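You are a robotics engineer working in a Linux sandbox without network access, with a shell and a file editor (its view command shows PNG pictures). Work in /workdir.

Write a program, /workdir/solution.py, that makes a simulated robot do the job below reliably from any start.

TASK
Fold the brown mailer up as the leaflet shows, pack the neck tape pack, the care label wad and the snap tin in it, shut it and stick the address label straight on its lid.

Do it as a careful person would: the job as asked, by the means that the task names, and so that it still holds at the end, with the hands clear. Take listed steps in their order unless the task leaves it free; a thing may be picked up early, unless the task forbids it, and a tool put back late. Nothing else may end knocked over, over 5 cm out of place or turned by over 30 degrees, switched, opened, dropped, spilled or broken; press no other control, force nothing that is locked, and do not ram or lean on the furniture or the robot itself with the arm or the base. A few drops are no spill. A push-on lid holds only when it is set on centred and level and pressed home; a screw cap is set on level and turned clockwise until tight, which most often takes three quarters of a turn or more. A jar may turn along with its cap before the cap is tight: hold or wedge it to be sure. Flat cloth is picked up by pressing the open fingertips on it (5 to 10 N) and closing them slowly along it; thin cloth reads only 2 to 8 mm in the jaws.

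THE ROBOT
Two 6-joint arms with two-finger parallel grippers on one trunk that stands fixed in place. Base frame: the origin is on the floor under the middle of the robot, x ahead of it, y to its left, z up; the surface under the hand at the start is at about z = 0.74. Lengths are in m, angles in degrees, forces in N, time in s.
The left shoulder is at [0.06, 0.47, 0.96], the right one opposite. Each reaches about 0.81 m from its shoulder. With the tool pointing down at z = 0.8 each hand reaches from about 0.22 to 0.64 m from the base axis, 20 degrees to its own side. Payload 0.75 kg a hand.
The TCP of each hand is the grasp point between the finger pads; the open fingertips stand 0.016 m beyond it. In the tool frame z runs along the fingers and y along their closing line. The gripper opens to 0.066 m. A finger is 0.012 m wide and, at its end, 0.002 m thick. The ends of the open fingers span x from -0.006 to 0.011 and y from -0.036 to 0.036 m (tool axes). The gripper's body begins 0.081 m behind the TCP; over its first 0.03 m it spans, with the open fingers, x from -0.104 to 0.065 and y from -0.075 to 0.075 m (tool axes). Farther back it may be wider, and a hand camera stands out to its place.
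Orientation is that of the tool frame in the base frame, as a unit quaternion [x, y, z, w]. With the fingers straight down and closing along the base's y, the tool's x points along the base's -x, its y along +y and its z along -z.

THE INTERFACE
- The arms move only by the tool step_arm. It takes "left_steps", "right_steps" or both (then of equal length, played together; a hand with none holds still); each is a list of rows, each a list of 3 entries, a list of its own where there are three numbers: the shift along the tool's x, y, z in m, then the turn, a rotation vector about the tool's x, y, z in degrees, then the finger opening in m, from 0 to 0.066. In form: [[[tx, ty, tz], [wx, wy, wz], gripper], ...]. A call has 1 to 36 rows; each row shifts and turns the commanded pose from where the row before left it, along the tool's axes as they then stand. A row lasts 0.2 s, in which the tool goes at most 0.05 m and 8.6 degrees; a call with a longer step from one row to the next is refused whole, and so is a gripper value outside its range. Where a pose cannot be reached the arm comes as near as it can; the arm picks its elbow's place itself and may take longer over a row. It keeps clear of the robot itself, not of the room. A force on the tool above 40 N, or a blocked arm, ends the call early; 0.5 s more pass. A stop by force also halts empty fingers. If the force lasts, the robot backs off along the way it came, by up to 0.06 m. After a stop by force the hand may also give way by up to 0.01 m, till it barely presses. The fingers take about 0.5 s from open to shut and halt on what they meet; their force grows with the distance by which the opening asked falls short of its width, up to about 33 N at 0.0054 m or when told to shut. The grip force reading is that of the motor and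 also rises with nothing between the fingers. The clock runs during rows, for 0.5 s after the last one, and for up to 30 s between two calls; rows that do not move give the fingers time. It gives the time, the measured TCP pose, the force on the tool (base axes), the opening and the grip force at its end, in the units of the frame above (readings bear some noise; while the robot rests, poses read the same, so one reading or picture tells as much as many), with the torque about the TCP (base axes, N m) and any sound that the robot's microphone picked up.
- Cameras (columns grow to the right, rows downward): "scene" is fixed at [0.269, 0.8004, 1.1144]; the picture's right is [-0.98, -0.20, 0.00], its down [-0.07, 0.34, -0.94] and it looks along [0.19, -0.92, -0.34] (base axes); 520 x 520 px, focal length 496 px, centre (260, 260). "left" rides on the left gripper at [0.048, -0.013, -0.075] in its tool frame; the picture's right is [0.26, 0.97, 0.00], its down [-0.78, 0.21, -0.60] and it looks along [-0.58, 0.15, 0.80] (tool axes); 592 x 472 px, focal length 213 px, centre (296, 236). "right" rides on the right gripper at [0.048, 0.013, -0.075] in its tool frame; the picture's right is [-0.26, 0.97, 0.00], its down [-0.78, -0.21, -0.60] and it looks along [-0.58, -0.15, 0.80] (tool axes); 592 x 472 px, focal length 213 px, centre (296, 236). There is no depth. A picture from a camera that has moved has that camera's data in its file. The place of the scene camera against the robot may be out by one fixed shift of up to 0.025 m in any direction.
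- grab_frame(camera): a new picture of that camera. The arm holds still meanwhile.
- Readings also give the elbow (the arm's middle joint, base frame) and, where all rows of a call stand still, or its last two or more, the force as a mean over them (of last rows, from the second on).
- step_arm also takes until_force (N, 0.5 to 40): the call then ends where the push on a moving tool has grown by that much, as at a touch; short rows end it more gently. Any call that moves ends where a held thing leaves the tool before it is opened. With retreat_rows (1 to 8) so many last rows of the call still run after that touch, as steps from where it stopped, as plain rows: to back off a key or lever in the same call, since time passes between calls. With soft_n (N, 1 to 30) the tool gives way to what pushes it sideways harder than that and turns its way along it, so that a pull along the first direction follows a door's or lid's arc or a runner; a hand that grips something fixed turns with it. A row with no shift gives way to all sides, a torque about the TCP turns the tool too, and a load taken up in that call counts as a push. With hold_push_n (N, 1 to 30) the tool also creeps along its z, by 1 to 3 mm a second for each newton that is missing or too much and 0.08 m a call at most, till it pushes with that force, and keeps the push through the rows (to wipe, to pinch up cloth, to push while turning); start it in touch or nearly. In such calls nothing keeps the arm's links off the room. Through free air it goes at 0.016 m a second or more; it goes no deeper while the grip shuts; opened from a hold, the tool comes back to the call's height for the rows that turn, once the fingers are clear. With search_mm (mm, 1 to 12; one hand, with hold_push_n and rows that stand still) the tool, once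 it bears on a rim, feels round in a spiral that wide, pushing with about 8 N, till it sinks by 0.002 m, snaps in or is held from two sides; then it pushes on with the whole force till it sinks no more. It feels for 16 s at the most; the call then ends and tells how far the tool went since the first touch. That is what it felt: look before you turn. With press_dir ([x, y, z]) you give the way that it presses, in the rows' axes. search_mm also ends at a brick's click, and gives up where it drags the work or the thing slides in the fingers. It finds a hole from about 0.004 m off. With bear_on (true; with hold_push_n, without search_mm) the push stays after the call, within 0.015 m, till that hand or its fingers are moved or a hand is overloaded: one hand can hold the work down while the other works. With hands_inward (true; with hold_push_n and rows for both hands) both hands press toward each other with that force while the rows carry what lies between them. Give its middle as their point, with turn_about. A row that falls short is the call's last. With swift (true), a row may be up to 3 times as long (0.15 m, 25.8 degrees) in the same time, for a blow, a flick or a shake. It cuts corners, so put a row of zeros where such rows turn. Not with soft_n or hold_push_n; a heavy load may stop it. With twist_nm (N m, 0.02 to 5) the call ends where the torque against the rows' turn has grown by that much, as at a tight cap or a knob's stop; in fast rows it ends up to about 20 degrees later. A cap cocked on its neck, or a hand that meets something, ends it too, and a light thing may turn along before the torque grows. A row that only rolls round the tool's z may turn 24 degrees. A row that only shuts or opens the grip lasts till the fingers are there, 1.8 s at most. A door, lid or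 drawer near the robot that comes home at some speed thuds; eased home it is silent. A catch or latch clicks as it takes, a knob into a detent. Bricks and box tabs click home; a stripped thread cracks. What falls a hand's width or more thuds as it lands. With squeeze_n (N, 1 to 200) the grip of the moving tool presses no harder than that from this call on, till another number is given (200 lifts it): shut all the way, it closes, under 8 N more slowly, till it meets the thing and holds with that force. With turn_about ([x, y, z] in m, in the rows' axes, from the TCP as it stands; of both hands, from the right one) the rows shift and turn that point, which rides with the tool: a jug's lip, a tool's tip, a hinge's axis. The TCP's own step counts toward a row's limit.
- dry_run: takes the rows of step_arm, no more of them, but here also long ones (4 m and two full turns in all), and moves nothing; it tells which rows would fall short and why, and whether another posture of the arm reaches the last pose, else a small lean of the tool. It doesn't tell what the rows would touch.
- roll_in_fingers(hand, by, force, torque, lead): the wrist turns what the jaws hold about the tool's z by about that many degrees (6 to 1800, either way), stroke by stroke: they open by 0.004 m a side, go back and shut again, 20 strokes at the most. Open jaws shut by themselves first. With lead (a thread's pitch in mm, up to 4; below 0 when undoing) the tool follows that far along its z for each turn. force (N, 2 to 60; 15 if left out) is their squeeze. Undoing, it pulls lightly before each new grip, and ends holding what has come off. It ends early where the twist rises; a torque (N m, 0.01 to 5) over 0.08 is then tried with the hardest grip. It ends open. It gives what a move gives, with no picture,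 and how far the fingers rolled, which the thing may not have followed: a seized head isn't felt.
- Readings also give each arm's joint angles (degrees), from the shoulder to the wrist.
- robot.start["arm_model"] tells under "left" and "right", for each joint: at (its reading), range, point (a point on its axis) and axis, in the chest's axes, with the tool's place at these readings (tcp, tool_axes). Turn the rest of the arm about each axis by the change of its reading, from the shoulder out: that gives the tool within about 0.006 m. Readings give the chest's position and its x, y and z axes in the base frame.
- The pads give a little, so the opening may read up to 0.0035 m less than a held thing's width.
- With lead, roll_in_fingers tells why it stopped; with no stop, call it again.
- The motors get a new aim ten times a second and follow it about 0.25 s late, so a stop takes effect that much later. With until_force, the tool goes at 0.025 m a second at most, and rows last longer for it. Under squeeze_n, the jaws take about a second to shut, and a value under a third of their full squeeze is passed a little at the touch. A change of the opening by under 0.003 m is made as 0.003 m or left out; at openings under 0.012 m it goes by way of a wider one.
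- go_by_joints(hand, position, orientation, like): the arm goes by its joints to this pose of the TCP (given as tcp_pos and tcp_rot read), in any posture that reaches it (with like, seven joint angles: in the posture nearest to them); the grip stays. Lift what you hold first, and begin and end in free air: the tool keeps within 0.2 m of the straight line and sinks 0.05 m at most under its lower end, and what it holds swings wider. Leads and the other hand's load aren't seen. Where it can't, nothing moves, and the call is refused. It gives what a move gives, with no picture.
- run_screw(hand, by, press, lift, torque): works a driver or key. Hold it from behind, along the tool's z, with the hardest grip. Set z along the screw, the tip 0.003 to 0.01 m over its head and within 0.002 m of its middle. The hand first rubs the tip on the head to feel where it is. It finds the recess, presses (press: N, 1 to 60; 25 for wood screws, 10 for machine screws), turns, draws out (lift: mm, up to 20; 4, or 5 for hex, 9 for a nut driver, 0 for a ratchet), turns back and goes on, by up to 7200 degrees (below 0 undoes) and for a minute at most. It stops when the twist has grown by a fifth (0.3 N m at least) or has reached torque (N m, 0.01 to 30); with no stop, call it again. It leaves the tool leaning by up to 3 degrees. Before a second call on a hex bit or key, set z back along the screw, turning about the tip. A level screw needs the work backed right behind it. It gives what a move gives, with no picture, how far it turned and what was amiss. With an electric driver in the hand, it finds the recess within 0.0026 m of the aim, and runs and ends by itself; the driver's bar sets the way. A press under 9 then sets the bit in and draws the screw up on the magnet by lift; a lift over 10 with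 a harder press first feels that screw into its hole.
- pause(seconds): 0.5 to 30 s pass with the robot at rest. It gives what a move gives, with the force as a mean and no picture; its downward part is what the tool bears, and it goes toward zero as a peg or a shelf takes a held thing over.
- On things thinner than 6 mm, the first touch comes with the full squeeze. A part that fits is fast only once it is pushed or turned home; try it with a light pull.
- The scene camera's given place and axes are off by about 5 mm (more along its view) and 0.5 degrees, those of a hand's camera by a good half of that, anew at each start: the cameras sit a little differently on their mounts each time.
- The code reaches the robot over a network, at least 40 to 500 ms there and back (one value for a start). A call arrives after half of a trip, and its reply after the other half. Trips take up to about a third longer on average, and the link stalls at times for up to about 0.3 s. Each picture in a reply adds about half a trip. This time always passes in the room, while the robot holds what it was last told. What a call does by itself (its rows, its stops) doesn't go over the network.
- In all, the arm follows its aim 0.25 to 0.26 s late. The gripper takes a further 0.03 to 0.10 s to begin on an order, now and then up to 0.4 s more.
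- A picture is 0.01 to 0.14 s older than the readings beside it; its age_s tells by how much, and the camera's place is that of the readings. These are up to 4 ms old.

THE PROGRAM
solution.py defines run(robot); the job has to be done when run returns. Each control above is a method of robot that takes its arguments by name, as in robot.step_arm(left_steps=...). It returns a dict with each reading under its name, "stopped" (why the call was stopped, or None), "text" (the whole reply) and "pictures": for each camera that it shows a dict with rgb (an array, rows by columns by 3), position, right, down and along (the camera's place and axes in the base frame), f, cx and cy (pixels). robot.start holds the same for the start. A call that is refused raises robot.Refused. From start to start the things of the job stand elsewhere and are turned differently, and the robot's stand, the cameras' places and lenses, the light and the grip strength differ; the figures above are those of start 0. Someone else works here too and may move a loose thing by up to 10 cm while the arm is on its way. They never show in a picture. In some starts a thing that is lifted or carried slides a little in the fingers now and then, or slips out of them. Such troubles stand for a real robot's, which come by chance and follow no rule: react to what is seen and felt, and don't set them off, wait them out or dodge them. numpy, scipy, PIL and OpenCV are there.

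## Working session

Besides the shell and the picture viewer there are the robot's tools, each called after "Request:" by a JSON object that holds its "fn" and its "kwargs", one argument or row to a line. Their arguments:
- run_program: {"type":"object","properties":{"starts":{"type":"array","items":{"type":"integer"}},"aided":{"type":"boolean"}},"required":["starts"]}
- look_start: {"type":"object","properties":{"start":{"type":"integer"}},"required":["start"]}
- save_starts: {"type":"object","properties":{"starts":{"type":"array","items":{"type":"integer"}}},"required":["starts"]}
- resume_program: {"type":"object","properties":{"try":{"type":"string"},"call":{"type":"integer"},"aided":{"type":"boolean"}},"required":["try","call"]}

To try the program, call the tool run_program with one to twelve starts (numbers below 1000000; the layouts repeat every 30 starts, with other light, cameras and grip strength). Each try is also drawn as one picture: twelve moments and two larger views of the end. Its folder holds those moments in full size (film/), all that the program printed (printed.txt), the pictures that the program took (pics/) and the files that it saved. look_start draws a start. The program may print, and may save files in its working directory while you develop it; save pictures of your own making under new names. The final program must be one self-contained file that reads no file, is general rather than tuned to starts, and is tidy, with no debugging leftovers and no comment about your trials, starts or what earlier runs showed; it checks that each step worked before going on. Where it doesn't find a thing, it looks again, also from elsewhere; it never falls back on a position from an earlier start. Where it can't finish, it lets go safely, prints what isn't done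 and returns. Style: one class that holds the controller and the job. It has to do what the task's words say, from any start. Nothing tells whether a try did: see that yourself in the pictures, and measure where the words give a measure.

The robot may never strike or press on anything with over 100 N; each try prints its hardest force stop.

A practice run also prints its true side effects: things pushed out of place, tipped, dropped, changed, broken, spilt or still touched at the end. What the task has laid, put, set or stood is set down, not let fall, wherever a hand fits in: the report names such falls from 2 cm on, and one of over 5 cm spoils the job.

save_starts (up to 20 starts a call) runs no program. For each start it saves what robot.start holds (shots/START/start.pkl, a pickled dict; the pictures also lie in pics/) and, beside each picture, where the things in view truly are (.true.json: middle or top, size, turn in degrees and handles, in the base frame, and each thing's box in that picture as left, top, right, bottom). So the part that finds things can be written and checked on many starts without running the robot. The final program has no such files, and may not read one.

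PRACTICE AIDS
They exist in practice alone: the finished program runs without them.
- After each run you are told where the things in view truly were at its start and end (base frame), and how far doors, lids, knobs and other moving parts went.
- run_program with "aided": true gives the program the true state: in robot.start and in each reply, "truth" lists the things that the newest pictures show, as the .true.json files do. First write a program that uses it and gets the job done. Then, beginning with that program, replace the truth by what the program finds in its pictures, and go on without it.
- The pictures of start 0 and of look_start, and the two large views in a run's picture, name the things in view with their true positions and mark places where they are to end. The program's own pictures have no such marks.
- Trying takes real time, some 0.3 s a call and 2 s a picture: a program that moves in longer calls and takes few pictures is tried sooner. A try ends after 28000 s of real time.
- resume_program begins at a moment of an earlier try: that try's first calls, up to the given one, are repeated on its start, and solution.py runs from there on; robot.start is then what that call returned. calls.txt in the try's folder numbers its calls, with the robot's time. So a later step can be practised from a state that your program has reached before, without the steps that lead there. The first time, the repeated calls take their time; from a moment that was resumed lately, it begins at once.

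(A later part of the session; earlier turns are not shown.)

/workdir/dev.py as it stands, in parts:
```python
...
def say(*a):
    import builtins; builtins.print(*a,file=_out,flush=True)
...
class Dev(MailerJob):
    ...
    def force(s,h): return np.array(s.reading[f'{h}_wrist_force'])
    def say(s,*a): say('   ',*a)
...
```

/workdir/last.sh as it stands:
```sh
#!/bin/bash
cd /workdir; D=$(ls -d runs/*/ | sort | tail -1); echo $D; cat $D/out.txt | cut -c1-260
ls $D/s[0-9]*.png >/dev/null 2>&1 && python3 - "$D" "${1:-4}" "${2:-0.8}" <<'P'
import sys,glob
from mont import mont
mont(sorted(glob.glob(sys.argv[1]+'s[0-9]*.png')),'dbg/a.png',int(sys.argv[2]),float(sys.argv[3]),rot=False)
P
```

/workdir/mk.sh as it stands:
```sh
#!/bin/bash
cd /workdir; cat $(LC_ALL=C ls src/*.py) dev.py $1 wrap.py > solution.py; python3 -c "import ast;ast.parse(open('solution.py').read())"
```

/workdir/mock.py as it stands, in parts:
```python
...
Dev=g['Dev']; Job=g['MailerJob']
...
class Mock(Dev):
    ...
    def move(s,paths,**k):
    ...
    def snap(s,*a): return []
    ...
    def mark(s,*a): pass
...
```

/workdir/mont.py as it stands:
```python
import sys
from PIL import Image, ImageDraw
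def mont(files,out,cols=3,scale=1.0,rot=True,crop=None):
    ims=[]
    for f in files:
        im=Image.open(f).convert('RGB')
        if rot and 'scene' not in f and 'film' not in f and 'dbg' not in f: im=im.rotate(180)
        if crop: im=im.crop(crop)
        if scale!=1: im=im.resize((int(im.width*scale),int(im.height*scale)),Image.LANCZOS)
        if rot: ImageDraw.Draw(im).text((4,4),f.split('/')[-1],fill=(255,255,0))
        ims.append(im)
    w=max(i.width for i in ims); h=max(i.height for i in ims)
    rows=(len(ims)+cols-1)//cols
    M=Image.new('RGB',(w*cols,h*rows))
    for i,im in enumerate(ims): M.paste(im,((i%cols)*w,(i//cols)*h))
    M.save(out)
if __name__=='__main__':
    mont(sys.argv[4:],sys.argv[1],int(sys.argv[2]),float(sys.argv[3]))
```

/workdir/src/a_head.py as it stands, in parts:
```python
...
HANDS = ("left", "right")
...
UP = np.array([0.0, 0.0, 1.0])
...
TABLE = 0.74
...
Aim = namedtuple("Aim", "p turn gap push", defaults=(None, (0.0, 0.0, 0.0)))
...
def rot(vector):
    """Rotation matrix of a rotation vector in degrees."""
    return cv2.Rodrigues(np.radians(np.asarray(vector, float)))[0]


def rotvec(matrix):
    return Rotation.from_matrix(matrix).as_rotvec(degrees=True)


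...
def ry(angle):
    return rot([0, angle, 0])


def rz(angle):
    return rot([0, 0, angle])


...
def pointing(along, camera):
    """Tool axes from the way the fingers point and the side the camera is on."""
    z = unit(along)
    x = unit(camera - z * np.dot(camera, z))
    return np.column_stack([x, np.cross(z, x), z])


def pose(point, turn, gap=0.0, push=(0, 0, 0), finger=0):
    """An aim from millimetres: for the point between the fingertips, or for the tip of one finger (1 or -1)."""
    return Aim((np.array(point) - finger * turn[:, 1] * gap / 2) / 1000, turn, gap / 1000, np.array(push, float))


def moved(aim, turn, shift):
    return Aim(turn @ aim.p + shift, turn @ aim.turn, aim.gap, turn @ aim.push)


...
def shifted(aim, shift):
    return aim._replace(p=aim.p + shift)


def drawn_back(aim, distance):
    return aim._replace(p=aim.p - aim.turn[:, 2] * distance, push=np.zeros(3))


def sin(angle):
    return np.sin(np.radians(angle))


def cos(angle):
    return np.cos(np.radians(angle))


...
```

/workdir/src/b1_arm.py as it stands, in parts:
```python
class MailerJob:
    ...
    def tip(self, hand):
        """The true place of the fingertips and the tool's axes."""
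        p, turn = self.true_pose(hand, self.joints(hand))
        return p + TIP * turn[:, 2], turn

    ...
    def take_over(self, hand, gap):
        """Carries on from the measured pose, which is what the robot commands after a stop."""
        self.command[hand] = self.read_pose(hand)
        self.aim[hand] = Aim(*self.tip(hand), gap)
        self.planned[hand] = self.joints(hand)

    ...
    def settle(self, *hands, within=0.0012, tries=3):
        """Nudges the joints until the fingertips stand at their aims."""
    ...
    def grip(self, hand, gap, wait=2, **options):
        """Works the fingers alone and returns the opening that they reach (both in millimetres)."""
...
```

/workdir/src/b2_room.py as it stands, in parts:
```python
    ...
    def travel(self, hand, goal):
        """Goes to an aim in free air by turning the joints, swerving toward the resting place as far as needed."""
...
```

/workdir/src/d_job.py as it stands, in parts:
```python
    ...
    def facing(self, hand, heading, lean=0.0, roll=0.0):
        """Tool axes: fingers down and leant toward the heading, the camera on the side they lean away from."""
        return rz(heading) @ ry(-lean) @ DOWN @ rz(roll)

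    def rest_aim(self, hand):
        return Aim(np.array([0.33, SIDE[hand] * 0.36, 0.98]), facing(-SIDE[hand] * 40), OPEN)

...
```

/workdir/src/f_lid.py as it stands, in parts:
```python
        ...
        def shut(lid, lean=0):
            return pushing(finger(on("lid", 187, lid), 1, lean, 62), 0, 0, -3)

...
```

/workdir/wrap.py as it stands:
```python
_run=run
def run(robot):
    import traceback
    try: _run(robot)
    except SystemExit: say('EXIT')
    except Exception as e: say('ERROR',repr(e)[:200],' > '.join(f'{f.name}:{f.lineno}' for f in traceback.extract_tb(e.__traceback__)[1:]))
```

View /workdir/runs/071_start5/film.png

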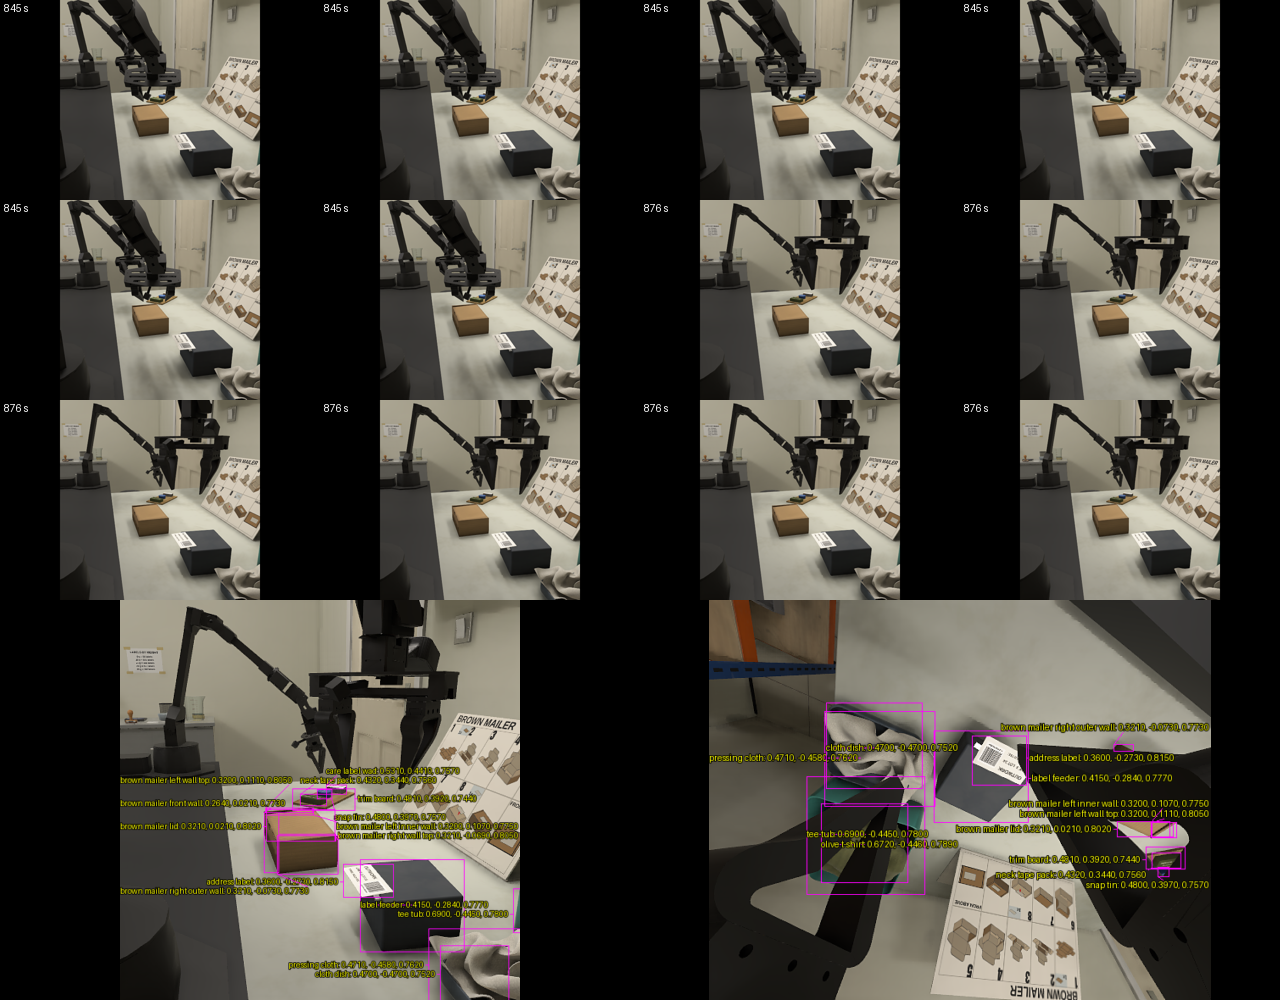

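```bash
cd /workdir && cat > e42.py <<'P'
def run(robot):
    j=Dev(robot,'/workdir/runs/069_start5/shut.pkl'); L,R='left','right'
    j.angles.update(lid=90,tuck=90)
    if robot is not None:
        j.reading=robot.start
        for h in HANDS: j.take_over(h,0.066)
    def T(tag,*c):
        j.snap(tag,*c); t=j.spy.truth['address label']; f=j.spy.truth['label feeder']; say('    ',t['centre'],t['yaw'],t['tilt'],t['foot_top_z'],'feeder',f['centre'],f['yaw'],f['tilt'],j.force(R),1000*(j.tip(R)[0]-j.aim[R].p))
        p,turn=j.tip(R); say('        tips',[1000*(p+s*0.033*turn[:,1]-t['centre']) for s in (1,-1)])
    got=[]; mv=j.move
    j.move=lambda paths,**k: got.extend(paths[R]); j.travel(R,j.rest_aim(R)); j.move=mv
    T('start',R)
    for a in got[:4]:
        b=j.aim[R]
        for t in (0.33,0.66,1):
            j.move({R:Aim(b.p+(a.p-b.p)*t,b.turn@rot(t*rotvec(b.turn.T@a.turn)),0.066)},speed=0.03,free=False); T('step',R)
P
python3 mock.py e42.py && ./mk.sh e42.py
```

```text
mock ok
```

Request:
{"fn": "resume_program", "kwargs": {
  "try": "071_start5",
  "call": 434,
  "aided": true
}}

```text
start 5: the program ran to its end; ended at 884 s after 25 calls; force stops 0; side effects: none; picture: runs/074_start5/film.png
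truly, at the start (base frame, m): brown mailer middle [0.35, 0.013, 0.741], turned -90.0 degrees; neck tape pack middle [0.432, 0.344, 0.756], turned 131.0 degrees; brown mailer inside top [0.354, 0.013, 0.743], turned -90.0 degrees; care label wad middle [0.531, 0.441, 0.757], turned 138.0 degrees; snap tin middle [0.48, 0.397, 0.757], turned 134.0 degrees; address label middle [0.355, -0.283, 0.816], turned -94.0 degrees; brown mailer front wall middle [0.263, 0.013, 0.741], turned to 0.0 degrees (shut 90.0, open 0.0); brown mailer right front ear middle [0.263, -0.102, 0.741], turned to -0.0 degrees (shut 90.0, open 0.0); trim board middle [0.481, 0.392, 0.744], turned 134.0 degrees; brown mailer right outer wall middle [0.35, -0.112, 0.741], turned to -0.0 degrees (shut 90.0, open 0.0); brown mailer left front ear middle [0.264, 0.128, 0.741], turned to -0.0 degrees (shut 90.0, open 0.0); brown mailer right wall top middle [0.35, -0.147, 0.741], turned to 0.0 degrees (shut 90.0, open 0.0); brown mailer back wall middle [0.439, 0.013, 0.741], turned to -0.0 degrees (shut 90.0, open 0.0); brown mailer left outer wall middle [0.351, 0.138, 0.741], turned to -0.0 degrees (shut 90.0, open 0.0); brown mailer right back ear middle [0.437, -0.102, 0.741], turned to 0.0 degrees (shut 90.0, open 0.0); brown mailer right inner wall middle [0.35, -0.181, 0.741], turned to 0.0 degrees (shut 90.0, open 0.0)
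truly, at the end (base frame, m): neck tape pack middle [0.432, 0.344, 0.756], turned 131.0 degrees; care label wad middle [0.531, 0.441, 0.757], turned 138.0 degrees; snap tin middle [0.48, 0.397, 0.757], turned 134.0 degrees; address label middle [0.355, -0.277, 0.816], turned -96.0 degrees; label feeder middle [0.415, -0.284, 0.777], turned -96.0 degrees; brown mailer right wall top middle [0.321, -0.069, 0.805], turned to 81.4 degrees (shut 90.0, open 0.0); brown mailer right outer wall middle [0.321, -0.073, 0.773], turned to 89.6 degrees (shut 90.0, open 0.0); brown mailer right inner wall middle [0.321, -0.066, 0.775], turned to 97.9 degrees (shut 90.0, open 0.0); pressing cloth middle [0.471, -0.458, 0.762], its own corners [[0.421, -0.541, 0.75], [0.525, -0.533, 0.748], [0.528, -0.384, 0.767], [0.392, -0.395, 0.796]], 35% lying open; brown mailer lid middle [0.321, 0.021, 0.802], turned to 91.2 degrees (shut 90.0, open 0.0); cloth dish middle [0.47, -0.47, 0.752], turned -90.0 degrees; trim board middle [0.481, 0.392, 0.744], turned 134.0 degrees; brown mailer tuck flap middle [0.267, 0.021, 0.772], turned to 88.4 degrees (shut 90.0, open 0.0); brown mailer front wall middle [0.264, 0.021, 0.773], turned to 89.3 degrees (shut 90.0, open 0.0); brown mailer left wall top middle [0.32, 0.111, 0.805], turned to 81.5 degrees (shut 90.0, open 0.0); brown mailer left outer wall middle [0.32, 0.114, 0.773], turned to 89.6 degrees (shut 90.0, open 0.0)
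truly, parts that move: brown mailer front wall turns from 90 (shut) to 0 (open) degrees: 0 at the start, 0 to 89.3 on the way, 89.3 at the end; brown mailer right front ear turns from 90 (shut) to 0 (open) degrees: -0 at the start, -0 to -0 on the way, -0 at the end; brown mailer right outer wall turns from 90 (shut) to 0 (open) degrees: -0 at the start, -0 to 89.6 on the way, 89.6 at the end; brown mailer left front ear turns from 90 (shut) to 0 (open) degrees: -0 at the start, -0 to -0 on the way, -0 at the end; brown mailer right wall top turns from 90 (shut) to 0 (open) degrees: 0 at the start, 0 to 81.4 on the way, 81.4 at the end; brown mailer back wall turns from 90 (shut) to 0 (open) degrees: -0 at the start, -0 to 91.1 on the way, 91.1 at the end; brown mailer left outer wall turns from 90 (shut) to 0 (open) degrees: -0 at the start, -0 to 89.6 on the way, 89.6 at the end; brown mailer right back ear turns from 90 (shut) to 0 (open) degrees: 0 at the start, 0 to 0 on the way, 0 at the end
```

```bash
cd /workdir && ./last.sh 4 0.8 | grep -v '^\['
```

```text
runs/074_start5/
     [0.355, -0.277, 0.816] -96.0 0 [0.815, 0.816] feeder [0.415, -0.284, 0.777] -96.0 0 [ 3.7 -0.5 -5. ] [0. 0. 0.]
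        tips [array([-40.6,   0.7,   9.8]), array([-28.9, -43.9, -37.4])]
     [0.355, -0.277, 0.816] -96.0 0 [0.815, 0.816] feeder [0.415, -0.284, 0.777] -96.0 0 [-2.4 -1.1 -6.9] [-3.6 -0.2  0.2]
        tips [array([-44.4,   5.8,  15.6]), array([-31.9, -37.7, -32.4])]
     [0.355, -0.277, 0.816] -96.0 0 [0.815, 0.816] feeder [0.415, -0.284, 0.777] -96.0 0 [-3.3 -1.5 -6.5] [-4.  -0.7 -0.1]
        tips [array([-45.4,  10.4,  20.9]), array([-31.5, -31.8, -27.9])]
     [0.355, -0.277, 0.816] -96.0 0 [0.815, 0.816] feeder [0.415, -0.284, 0.777] -96.0 0 [-2.2 -1.4 -6.4] [-4.2 -0.7  0.6]
        tips [array([-46. ,  15.9,  27.3]), array([-30.9, -25.2, -22.1])]
     [0.355, -0.277, 0.816] -96.0 0 [0.815, 0.816] feeder [0.415, -0.284, 0.777] -96.0 0 [-2.1 -1.8 -5.8] [-3.7 -1.1  0.8]
        tips [array([-46.9,  20. ,  32.7]), array([-30.7, -20. , -17.3])]
     [0.355, -0.277, 0.816] -96.0 0 [0.815, 0.816] feeder [0.415, -0.284, 0.777] -96.0 0 [-1.6 -0.4 -6.4] [-3.5 -1.9  0.2]
        tips [array([-48.2,  23.7,  37.2]), array([-30.7, -15.2, -13.1])]
     [0.355, -0.277, 0.816] -96.0 0 [0.815, 0.816] feeder [0.415, -0.284, 0.777] -96.0 0 [-2.6  0.6 -5.6] [-3.8 -1.7  0.4]
        tips [array([-50.1,  28.3,  42.9]), array([-31.1,  -9. ,  -8.1])]
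     [0.355, -0.277, 0.816] -96.0 0 [0.815, 0.816] feeder [0.415, -0.284, 0.777] -96.0 0 [-2.4 -0.6 -4.6] [-3.  -1.  -0.3]
        tips [array([-51.5,  32.7,  46.8]), array([-31.4,  -3.8,  -4.4])]
     [0.355, -0.277, 0.816] -96.0 0 [0.815, 0.816] feeder [0.415, -0.284, 0.777] -96.0 0 [-2.  -0.5 -5.1] [-2.4 -0.7  0.1]
        tips [array([-53.2,  36.6,  51.9]), array([-31.8,   1.3,   0.3])]
     [0.355, -0.277, 0.816] -96.0 0 [0.815, 0.816] feeder [0.415, -0.284, 0.777] -96.0 0 [-1.4 -0.5 -6.6] [-2.7 -1.   0.5]
        tips [array([-55.5,  40. ,  57.2]), array([-33.6,   5.8,   5.1])]
     [0.355, -0.277, 0.816] -96.0 0 [0.815, 0.816] feeder [0.415, -0.284, 0.777] -96.0 0 [-1.  -0.8 -5.8] [-3.1 -1.8  0.3]
        tips [array([-58.6,  42. ,  61.2]), array([-35.6,   8.8,   8.9])]
     [0.355, -0.277, 0.816] -96.0 0 [0.815, 0.816] feeder [0.415, -0.284, 0.777] -96.0 0 [-0.9 -1.  -6.5] [-2.7 -1.6 -0.2]
        tips [array([-60.8,  45. ,  64.6]), array([-37. ,  12.5,  12.4])]
     [0.355, -0.277, 0.816] -96.0 0 [0.815, 0.816] feeder [0.415, -0.284, 0.777] -96.0 0 [-0.8 -0.3 -6.2] [-2.2 -1.6  0.1]
        tips [array([-63. ,  47.8,  69.3]), array([-38.3,  16.4,  16.7])]
```

View /workdir/dbg/a.png

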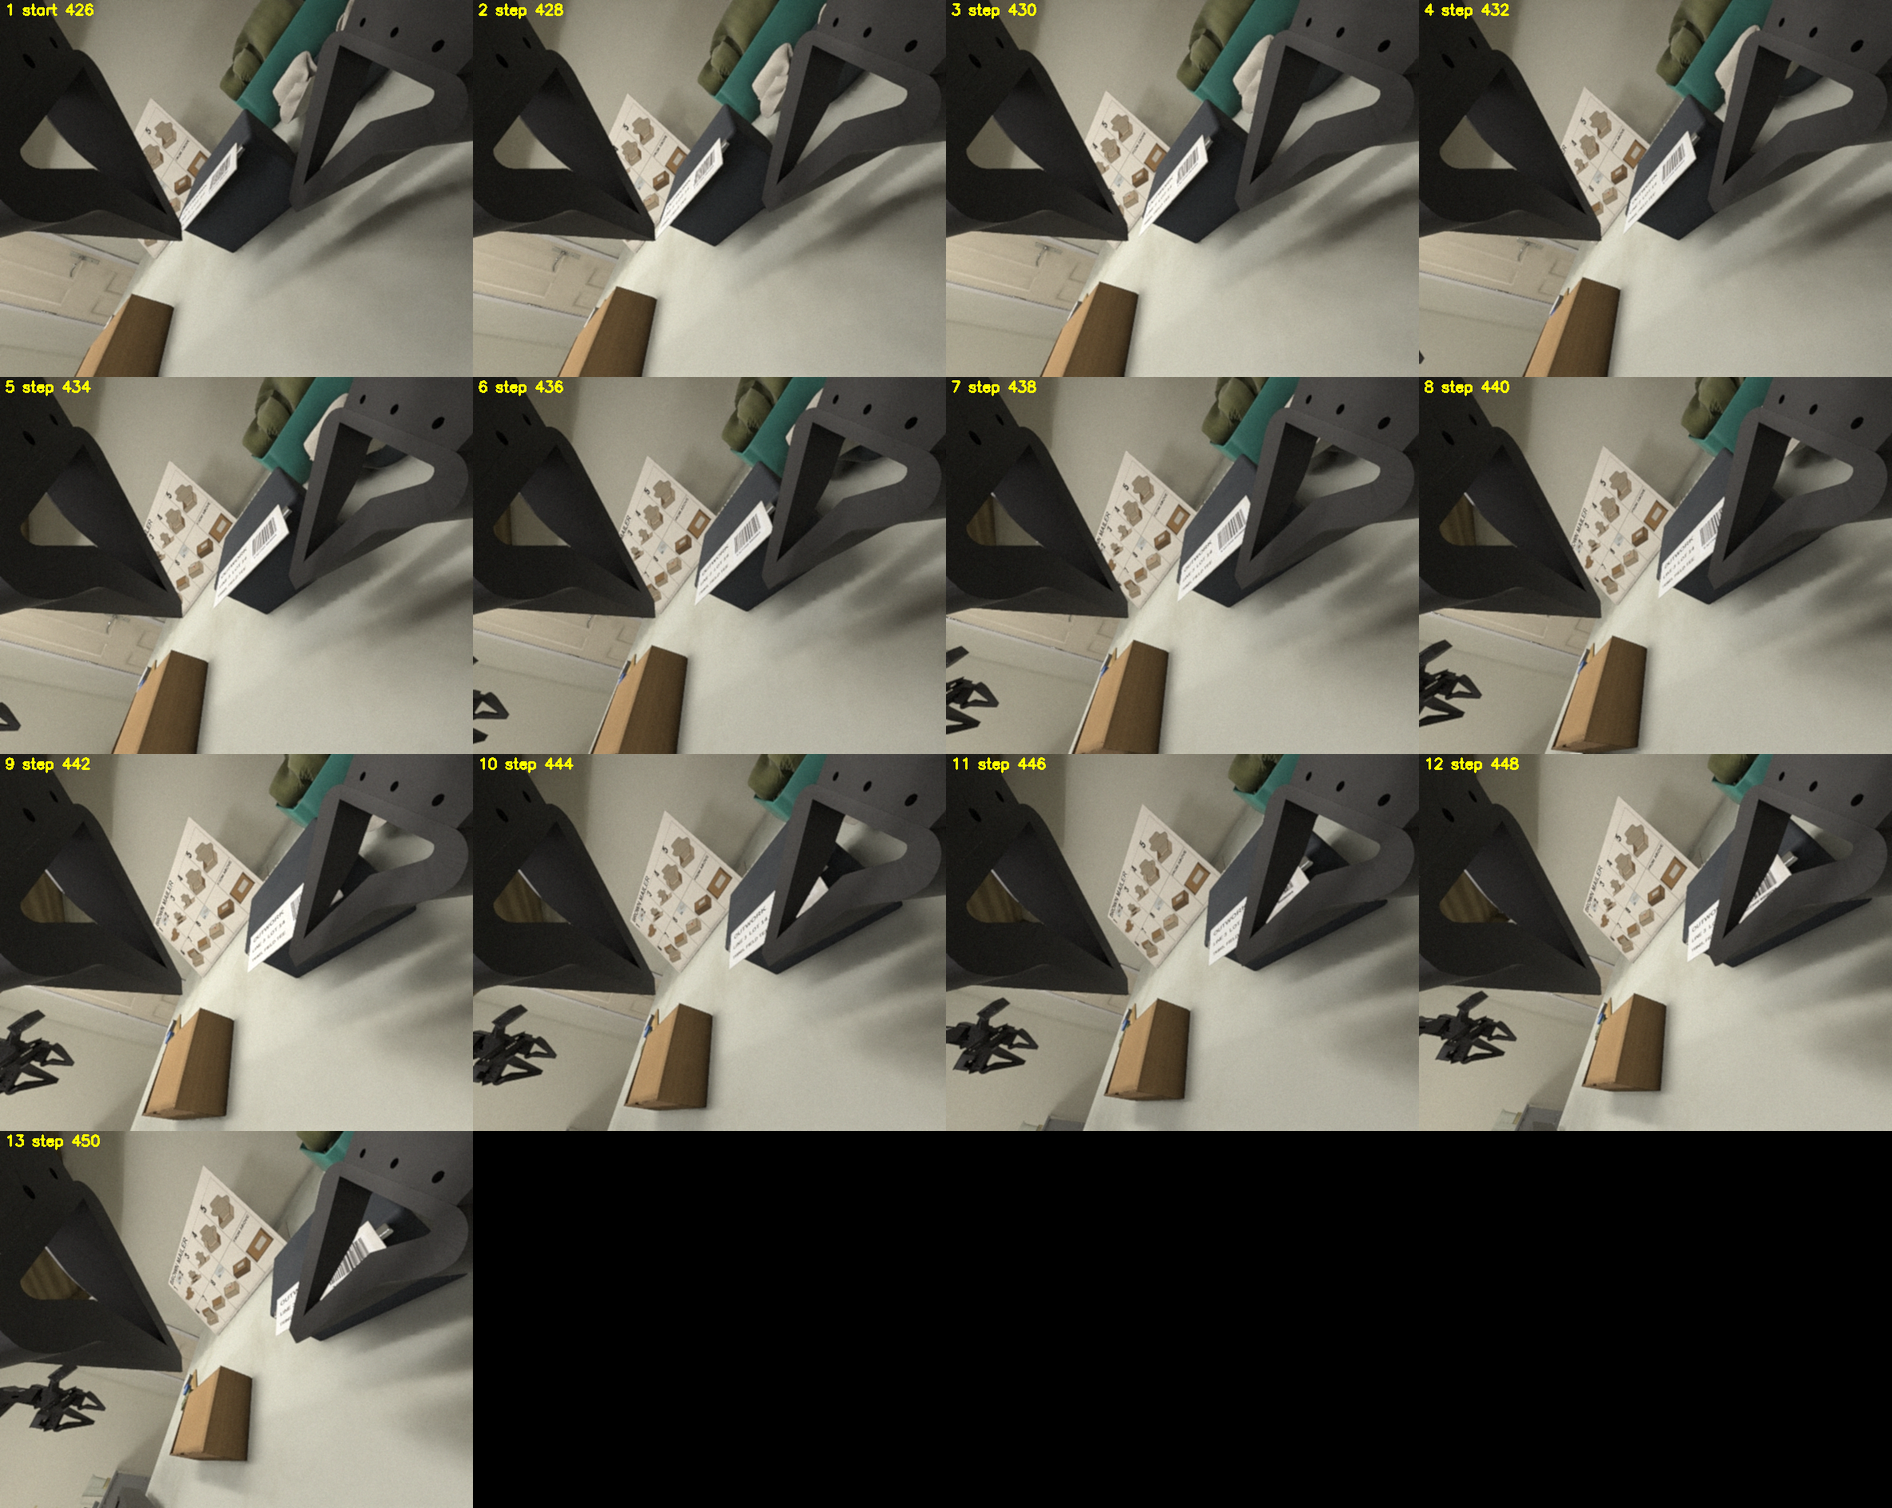

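```bash
cd /workdir && cat > e42.py <<'P'
def run(robot):
    j=Dev(robot,'/workdir/runs/069_start5/shut.pkl'); L,R='left','right'
    j.angles.update(lid=90,tuck=90)
    def lab(a,w,gap,push=(0,0,0),tilt=70,skew=12,b=0,fr=(0.357,-0.282,-4)):
        turn=ry(tilt)@pointing((cos(skew),sin(skew),0),np.array([0,-1.0,0]))
        return moved(pose((a,b,w),turn,gap,push,finger=-np.sign(turn[2,1])),rz(fr[2]),(*fr[:2],TABLE))
    def T(tag,*c):
        j.snap(tag,*c); t=j.spy.truth['address label']; f=j.spy.truth['label feeder']; say('    ',tag,t['centre'],t['yaw'],t['tilt'],t['foot_top_z'],'feeder',f['centre'],f['yaw'],f['tilt'],j.force(R),1000*(j.tip(R)[0]-j.aim[R].p))
    j.travel(R,lab(8,110,0)); j.move({R:lab(8,80,0)},speed=0.05); j.settle(R); T('over',R)
    for f in (8,16,25):
        j.move({R:lab(8,76,0,(0,0,-f))},speed=0.02,free=False,wait=2); T(f'mid{f}',R)
    j.move({R:[lab(8,84,0),lab(-14,84,0),lab(-14,79,0)]},speed=0.03); j.settle(R); T('over2',R)
    for f in (2,5,9,14,20):
        j.move({R:lab(-14,76,0,(0,0,-f))},speed=0.02,free=False,wait=2); T(f'edge{f}',R)
P
python3 mock.py e42.py && ./mk.sh e42.py
```

```text
  line 9 right ease(j7)=8
  line 11 right ease(j7)=7
  line 11 right ease(j7)=7
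  line 11 right ease(j7)=7
  line 12 right ease(j7)=7
  line 14 right ease(j7)=6
  line 14 right ease(j7)=6
  line 14 right ease(j7)=6
  line 14 right ease(j7)=6
  line 14 right ease(j7)=6
mock ok
```

Request:
{"fn": "resume_program", "kwargs": {
  "try": "069_start5",
  "call": 425,
  "aided": true
}}

```text
start 5: the program ran to its end; ended at 873 s after 27 calls; force stops 0; side effects: none; picture: runs/075_start5/film.png
truly, at the start (base frame, m): brown mailer middle [0.35, 0.013, 0.741], turned -90.0 degrees; neck tape pack middle [0.432, 0.344, 0.756], turned 131.0 degrees; brown mailer inside top [0.354, 0.013, 0.743], turned -90.0 degrees; care label wad middle [0.531, 0.441, 0.757], turned 138.0 degrees; snap tin middle [0.48, 0.397, 0.757], turned 134.0 degrees; address label middle [0.355, -0.283, 0.816], turned -94.0 degrees; brown mailer front wall middle [0.263, 0.013, 0.741], turned to 0.0 degrees (shut 90.0, open 0.0); brown mailer right front ear middle [0.263, -0.102, 0.741], turned to -0.0 degrees (shut 90.0, open 0.0); trim board middle [0.481, 0.392, 0.744], turned 134.0 degrees; brown mailer right outer wall middle [0.35, -0.112, 0.741], turned to -0.0 degrees (shut 90.0, open 0.0); brown mailer left front ear middle [0.264, 0.128, 0.741], turned to -0.0 degrees (shut 90.0, open 0.0); brown mailer right wall top middle [0.35, -0.147, 0.741], turned to 0.0 degrees (shut 90.0, open 0.0); brown mailer back wall middle [0.439, 0.013, 0.741], turned to -0.0 degrees (shut 90.0, open 0.0); brown mailer left outer wall middle [0.351, 0.138, 0.741], turned to -0.0 degrees (shut 90.0, open 0.0); brown mailer right back ear middle [0.437, -0.102, 0.741], turned to 0.0 degrees (shut 90.0, open 0.0); brown mailer right inner wall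 middle [0.35, -0.181, 0.741], turned to 0.0 degrees (shut 90.0, open 0.0)
truly, at the end (base frame, m): neck tape pack middle [0.432, 0.344, 0.756], turned 131.0 degrees; care label wad middle [0.531, 0.441, 0.757], turned 138.0 degrees; address label middle [0.355, -0.283, 0.816], turned -94.0 degrees; label feeder middle [0.416, -0.287, 0.777], turned -94.0 degrees; brown mailer left wall top middle [0.32, 0.111, 0.805], turned to 81.5 degrees (shut 90.0, open 0.0); brown mailer left outer wall middle [0.32, 0.114, 0.773], turned to 89.6 degrees (shut 90.0, open 0.0); brown mailer left inner wall middle [0.32, 0.107, 0.775], turned to 97.8 degrees (shut 90.0, open 0.0); brown mailer right wall top middle [0.321, -0.069, 0.805], turned to 81.4 degrees (shut 90.0, open 0.0); brown mailer right outer wall middle [0.321, -0.073, 0.773], turned to 89.6 degrees (shut 90.0, open 0.0); pressing cloth middle [0.471, -0.458, 0.762], its own corners [[0.421, -0.541, 0.75], [0.525, -0.533, 0.748], [0.528, -0.384, 0.767], [0.392, -0.395, 0.796]], 35% lying open; brown mailer right inner wall middle [0.321, -0.066, 0.775], turned to 97.9 degrees (shut 90.0, open 0.0); brown mailer lid middle [0.321, 0.021, 0.802], turned to 91.2 degrees (shut 90.0, open 0.0); cloth dish middle [0.47, -0.47, 0.752], turned -90.0 degrees; brown mailer tuck flap middle [0.267, 0.021, 0.772], turned to 88.4 degrees (shut 90.0, open 0.0); brown mailer front wall middle [0.264, 0.021, 0.773], turned to 89.3 degrees (shut 90.0, open 0.0); trim board middle [0.481, 0.392, 0.744], turned 134.0 degrees
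truly, parts that move: brown mailer front wall turns from 90 (shut) to 0 (open) degrees: 0 at the start, 0 to 89.3 on the way, 89.3 at the end; brown mailer right front ear turns from 90 (shut) to 0 (open) degrees: -0 at the start, -0 to -0 on the way, -0 at the end; brown mailer right outer wall turns from 90 (shut) to 0 (open) degrees: -0 at the start, -0 to 89.6 on the way, 89.6 at the end; brown mailer left front ear turns from 90 (shut) to 0 (open) degrees: -0 at the start, -0 to -0 on the way, -0 at the end; brown mailer right wall top turns from 90 (shut) to 0 (open) degrees: 0 at the start, 0 to 81.4 on the way, 81.4 at the end; brown mailer back wall turns from 90 (shut) to 0 (open) degrees: -0 at the start, -0 to -0 on the way, -0 at the end; brown mailer left outer wall turns from 90 (shut) to 0 (open) degrees: -0 at the start, -0 to 89.6 on the way, 89.6 at the end; brown mailer right back ear turns from 90 (shut) to 0 (open) degrees: 0 at the start, 0 to 0 on the way, 0 at the end
```

```bash
cd /workdir && ./last.sh 5 0.6 | grep -v '^\['
```

```text
runs/075_start5/
     over [0.355, -0.283, 0.816] -94.0 0 [0.815, 0.816] feeder [0.416, -0.287, 0.777] -94.0 0 [-2.8 -3.1  1.5] [-0.3  0.9  1.6]
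     mid8 [0.355, -0.283, 0.816] -94.0 0 [0.815, 0.816] feeder [0.416, -0.287, 0.777] -94.0 0 [ 0.  -1.1 20.3] [-1.2  0.5  3.1]
     mid16 [0.355, -0.283, 0.816] -94.0 0 [0.815, 0.816] feeder [0.416, -0.287, 0.777] -94.0 0 [ 5.9  0.3 29.9] [-1.1  0.3  3. ]
     mid25 [0.355, -0.283, 0.816] -94.0 0 [0.815, 0.816] feeder [0.416, -0.287, 0.777] -94.0 0 [13.4  5.3 36.7] [-1.   0.4  3.3]
     over2 [0.355, -0.283, 0.816] -94.0 0 [0.815, 0.816] feeder [0.416, -0.287, 0.777] -94.0 0 [-0.7  0.9  0.9] [12.   8.2 26.4]
     edge2 [0.355, -0.283, 0.816] -94.0 0 [0.815, 0.816] feeder [0.416, -0.287, 0.777] -94.0 0 [2.1 0.2 4. ] [14.5  7.8 26.3]
     edge5 [0.355, -0.283, 0.816] -94.0 0 [0.815, 0.816] feeder [0.416, -0.287, 0.777] -94.0 0 [0.2 0.3 1.6] [10.8  5.6 23.2]
     edge9 [0.355, -0.283, 0.816] -94.0 0 [0.815, 0.816] feeder [0.416, -0.287, 0.777] -94.0 0 [-1.6 -0.6  1.3] [ 7.4  3.  18.7]
     edge14 [0.355, -0.283, 0.816] -94.0 0 [0.815, 0.816] feeder [0.416, -0.287, 0.777] -94.0 0 [-0.1  1.1  1.4] [ 4.   0.8 14.2]
     edge20 [0.355, -0.283, 0.816] -94.0 0 [0.815, 0.816] feeder [0.416, -0.287, 0.777] -94.0 0 [ 0.2 -1.1  2.2] [ 1.4 -3.3  8.1]
```

View /workdir/dbg/a.png

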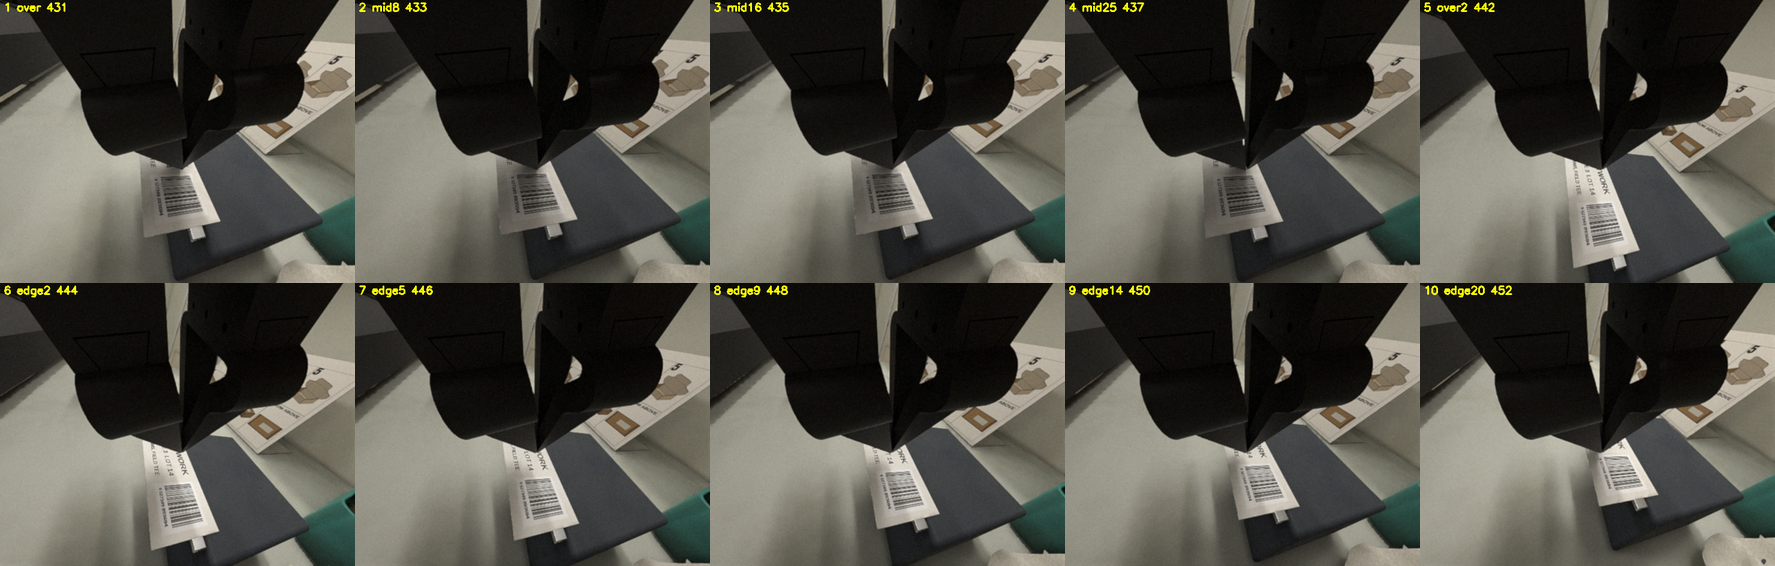

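```bash
cd /workdir && cat > e42.py <<'P'
def run(robot):
    j=Dev(robot,'/workdir/runs/069_start5/shut.pkl'); L,R='left','right'
    j.angles.update(lid=90,tuck=90)
    def lab(a,w,gap,push=(0,0,0),tilt=60,skew=12,b=0,fr=(0.357,-0.282,-4)):
        turn=ry(tilt)@pointing((cos(skew),sin(skew),0),np.array([0,-1.0,0]))
        return moved(pose((a,b,w),turn,gap,push,finger=-np.sign(turn[2,1])),rz(fr[2]),(*fr[:2],TABLE))
    def T(tag,*c):
        j.snap(tag,*c); t=j.spy.truth['address label']; f=j.spy.truth['label feeder']; say('    ',tag,t['centre'],t['yaw'],t['tilt'],t['foot_top_z'],'feeder',f['centre'],f['yaw'],f['tilt'],j.force(R),1000*(j.tip(R)[0]-j.aim[R].p))
    j.travel(R,lab(-16,110,0)); j.move({R:lab(-16,81,0)},speed=0.05); j.settle(R); T('over',R)
    for f in (0,2,5,9,14,19):
        j.move({R:lab(-16,77,0,(0,0,-f))},speed=0.02,free=False,wait=2); T(f'edge{f}',R)
    j.move({R:lab(-16,100,0)},speed=0.05); T('off',R)
P
python3 mock.py e42.py && ./mk.sh e42.py
```

```text
  line 9 right ease(j7)=7
  line 9 right ease(j7)=4
  line 11 right ease(j7)=4
  line 11 right ease(j7)=4
  line 11 right ease(j7)=4
  line 11 right ease(j7)=4
  line 11 right ease(j7)=4
  line 11 right ease(j7)=4
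  line 12 right ease(j7)=4
mock ok
```

Request:
{"fn": "resume_program", "kwargs": {
  "try": "069_start5",
  "call": 425,
  "aided": true
}}

```text
start 5: the program ran to its end; ended at 866 s after 20 calls; force stops 0; side effects: none; picture: runs/076_start5/film.png
truly, at the start (base frame, m): brown mailer middle [0.35, 0.013, 0.741], turned -90.0 degrees; neck tape pack middle [0.432, 0.344, 0.756], turned 131.0 degrees; brown mailer inside top [0.354, 0.013, 0.743], turned -90.0 degrees; care label wad middle [0.531, 0.441, 0.757], turned 138.0 degrees; snap tin middle [0.48, 0.397, 0.757], turned 134.0 degrees; address label middle [0.355, -0.283, 0.816], turned -94.0 degrees; brown mailer front wall middle [0.263, 0.013, 0.741], turned to 0.0 degrees (shut 90.0, open 0.0); brown mailer right front ear middle [0.263, -0.102, 0.741], turned to -0.0 degrees (shut 90.0, open 0.0); trim board middle [0.481, 0.392, 0.744], turned 134.0 degrees; brown mailer right outer wall middle [0.35, -0.112, 0.741], turned to -0.0 degrees (shut 90.0, open 0.0); brown mailer left front ear middle [0.264, 0.128, 0.741], turned to -0.0 degrees (shut 90.0, open 0.0); brown mailer right wall top middle [0.35, -0.147, 0.741], turned to 0.0 degrees (shut 90.0, open 0.0); brown mailer back wall middle [0.439, 0.013, 0.741], turned to -0.0 degrees (shut 90.0, open 0.0); brown mailer left outer wall middle [0.351, 0.138, 0.741], turned to -0.0 degrees (shut 90.0, open 0.0); brown mailer right back ear middle [0.437, -0.102, 0.741], turned to 0.0 degrees (shut 90.0, open 0.0); brown mailer right inner wall middle [0.35, -0.181, 0.741], turned to 0.0 degrees (shut 90.0, open 0.0)
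truly, at the end (base frame, m): address label middle [0.355, -0.283, 0.816], turned -94.0 degrees; label feeder middle [0.416, -0.287, 0.777], turned -94.0 degrees; brown mailer left wall top middle [0.32, 0.111, 0.805], turned to 81.5 degrees (shut 90.0, open 0.0); brown mailer left outer wall middle [0.32, 0.114, 0.773], turned to 89.6 degrees (shut 90.0, open 0.0); brown mailer left inner wall middle [0.32, 0.107, 0.775], turned to 97.8 degrees (shut 90.0, open 0.0); brown mailer right wall top middle [0.321, -0.069, 0.805], turned to 81.4 degrees (shut 90.0, open 0.0); brown mailer right outer wall middle [0.321, -0.073, 0.773], turned to 89.6 degrees (shut 90.0, open 0.0); brown mailer right inner wall middle [0.321, -0.066, 0.775], turned to 97.9 degrees (shut 90.0, open 0.0); brown mailer lid middle [0.321, 0.021, 0.802], turned to 91.2 degrees (shut 90.0, open 0.0); pressing cloth middle [0.471, -0.458, 0.762], its own corners [[0.421, -0.541, 0.75], [0.525, -0.533, 0.748], [0.528, -0.384, 0.767], [0.392, -0.395, 0.796]], 35% lying open; brown mailer tuck flap middle [0.267, 0.021, 0.772], turned to 88.4 degrees (shut 90.0, open 0.0); brown mailer front wall middle [0.264, 0.021, 0.773], turned to 89.3 degrees (shut 90.0, open 0.0); cloth dish middle [0.47, -0.47, 0.752], turned -90.0 degrees; trim board middle [0.481, 0.392, 0.744], turned 134.0 degrees; olive t-shirt middle [0.672, -0.446, 0.789], its own corners (two of the hem, then the upper outer ends) [[0.69, -0.525, 0.746], [0.661, -0.43, 0.745], [0.781, -0.517, 0.757], [0.616, -0.51, 0.745]], the middle of its top edge [0.71, -0.363, 0.751], 11% lying open; tee tub middle [0.69, -0.445, 0.78], turned -90.0 degrees
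truly, parts that move: brown mailer front wall turns from 90 (shut) to 0 (open) degrees: 0 at the start, 0 to 89.3 on the way, 89.3 at the end; brown mailer right front ear turns from 90 (shut) to 0 (open) degrees: -0 at the start, -0 to -0 on the way, -0 at the end; brown mailer right outer wall turns from 90 (shut) to 0 (open) degrees: -0 at the start, -0 to 89.6 on the way, 89.6 at the end; brown mailer left front ear turns from 90 (shut) to 0 (open) degrees: -0 at the start, -0 to -0 on the way, -0 at the end; brown mailer right wall top turns from 90 (shut) to 0 (open) degrees: 0 at the start, 0 to 81.4 on the way, 81.4 at the end; brown mailer back wall turns from 90 (shut) to 0 (open) degrees: -0 at the start, -0 to -0 on the way, -0 at the end; brown mailer left outer wall turns from 90 (shut) to 0 (open) degrees: -0 at the start, -0 to 89.6 on the way, 89.6 at the end; brown mailer right back ear turns from 90 (shut) to 0 (open) degrees: 0 at the start, 0 to 0 on the way, 0 at the end
```

```bash
cd /workdir && ./last.sh 4 0.7 | grep -v '^\['
```

```text
runs/076_start5/
     over [0.355, -0.283, 0.816] -94.0 0 [0.815, 0.816] feeder [0.416, -0.287, 0.777] -94.0 0 [-2.2 -4.   0.6] [-1.1  0.8  0.8]
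     edge0 [0.355, -0.283, 0.816] -94.0 0 [0.815, 0.816] feeder [0.416, -0.287, 0.777] -94.0 0 [-2.9 -1.8  6.6] [-0.9  1.5  2.2]
     edge2 [0.355, -0.283, 0.816] -94.0 0 [0.815, 0.816] feeder [0.416, -0.287, 0.777] -94.0 0 [-0.7 -1.5  8.5] [-1.2  1.7  2.1]
     edge5 [0.355, -0.283, 0.816] -94.0 0 [0.815, 0.816] feeder [0.416, -0.287, 0.777] -94.0 0 [4.8 3.  8.9] [-1.   1.6  2.1]
     edge9 [0.355, -0.283, 0.816] -94.0 0 [0.815, 0.816] feeder [0.416, -0.287, 0.777] -94.0 0 [ 6.8  0.2 12.1] [-1.2  1.3  2.3]
     edge14 [0.354, -0.283, 0.815] -94.0 1 [0.815, 0.816] feeder [0.415, -0.287, 0.778] -94.0 1 [ 2.2  1.3 20.7] [-2.1  1.6  1.8]
     edge19 [0.355, -0.283, 0.816] -94.0 0 [0.815, 0.816] feeder [0.416, -0.287, 0.777] -94.0 0 [ 5.6  0.9 22.5] [-1.2  1.3  2.3]
     off [0.355, -0.283, 0.816] -94.0 0 [0.815, 0.816] feeder [0.416, -0.287, 0.777] -94.0 0 [ 0.3 -1.2 -4.4] [-2.1  0.2  0.3]
```

View /workdir/dbg/a.png

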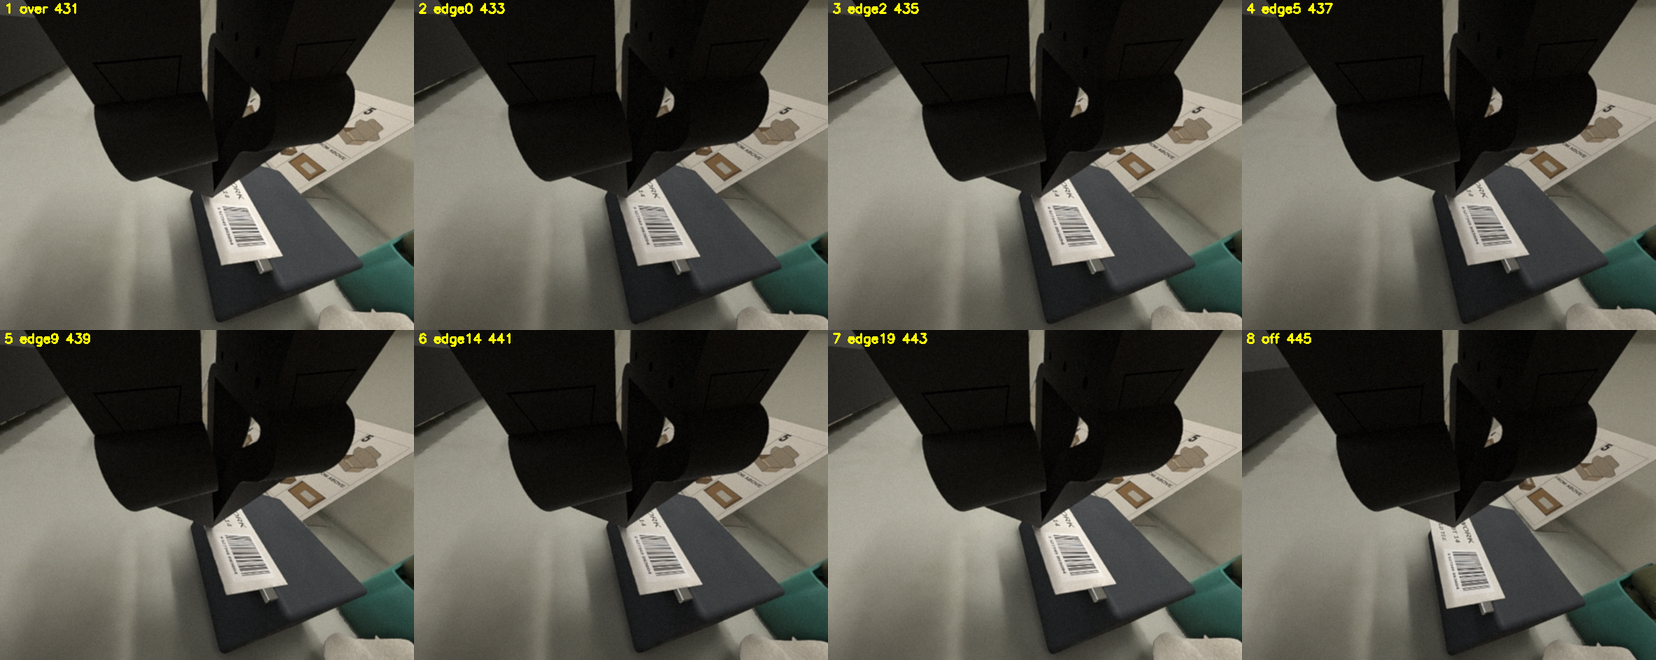

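```bash
cd /workdir && cat > e42.py <<'P'
def run(robot):
    j=Dev(robot,'/workdir/runs/069_start5/shut.pkl'); L,R='left','right'
    j.angles.update(lid=90,tuck=90)
    def lab(a,b,w,gap,push=(0,0,0),tilt=7,head=62,cam=-1,fr=(0.357,-0.282,-4)):
        turn=rz(head)@ry(tilt)@pointing((1,0,0),np.array([0,cam*1.0,0]))
        return moved(pose((a,b,w),turn,gap,push),rz(fr[2]),(*fr[:2],TABLE))
    def T(tag,*c):
        j.snap(tag,*c); t=j.spy.truth['address label']; f=j.spy.truth['label feeder']; say('    ',tag,t['centre'],t['yaw'],t['tilt'],t['foot_top_z'],'feeder',f['centre'],f['yaw'],f['tilt'],j.reading['right_finger_gap'],j.force(R),1000*(j.tip(R)[0]-j.aim[R].p))
    j.travel(L,Aim(np.array([0.34,-0.10,0.86]),facing(-80,40),0.066))
    a=lab(-10,-22,76,20,cam=1,head=66)
    j.travel(R,shifted(drawn_back(a,0.05),UP*0.03)); j.move({R:[drawn_back(a,0.04)]},speed=0.05); j.settle(R); j.move({R:a},speed=0.03); j.settle(R); T('in',R,L); j.mark('in')
    say(j.grip(R,0)); T('shut',R,L); j.mark('shut')
    for d in (4,8,14):
        j.move({R:shifted(a._replace(gap=0.0),(-d/1000,0,0))},speed=0.02,free=False,wait=1); T(f'pull{d}',L)
    j.move({R:shifted(a._replace(gap=0.0),(-0.014,0,0.02))},speed=0.03,free=False,wait=1); T('up',R,L); j.mark('label')
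P
python3 mock.py e42.py && ./mk.sh e42.py
```

```text
  line 11 right plinth=3
  line 11 right plinth=4
  line 11 right obst=8
  line 14 right obst=8
  line 14 right obst=8
  line 14 right obst=8
  line 15 right obst=10
mock ok
```

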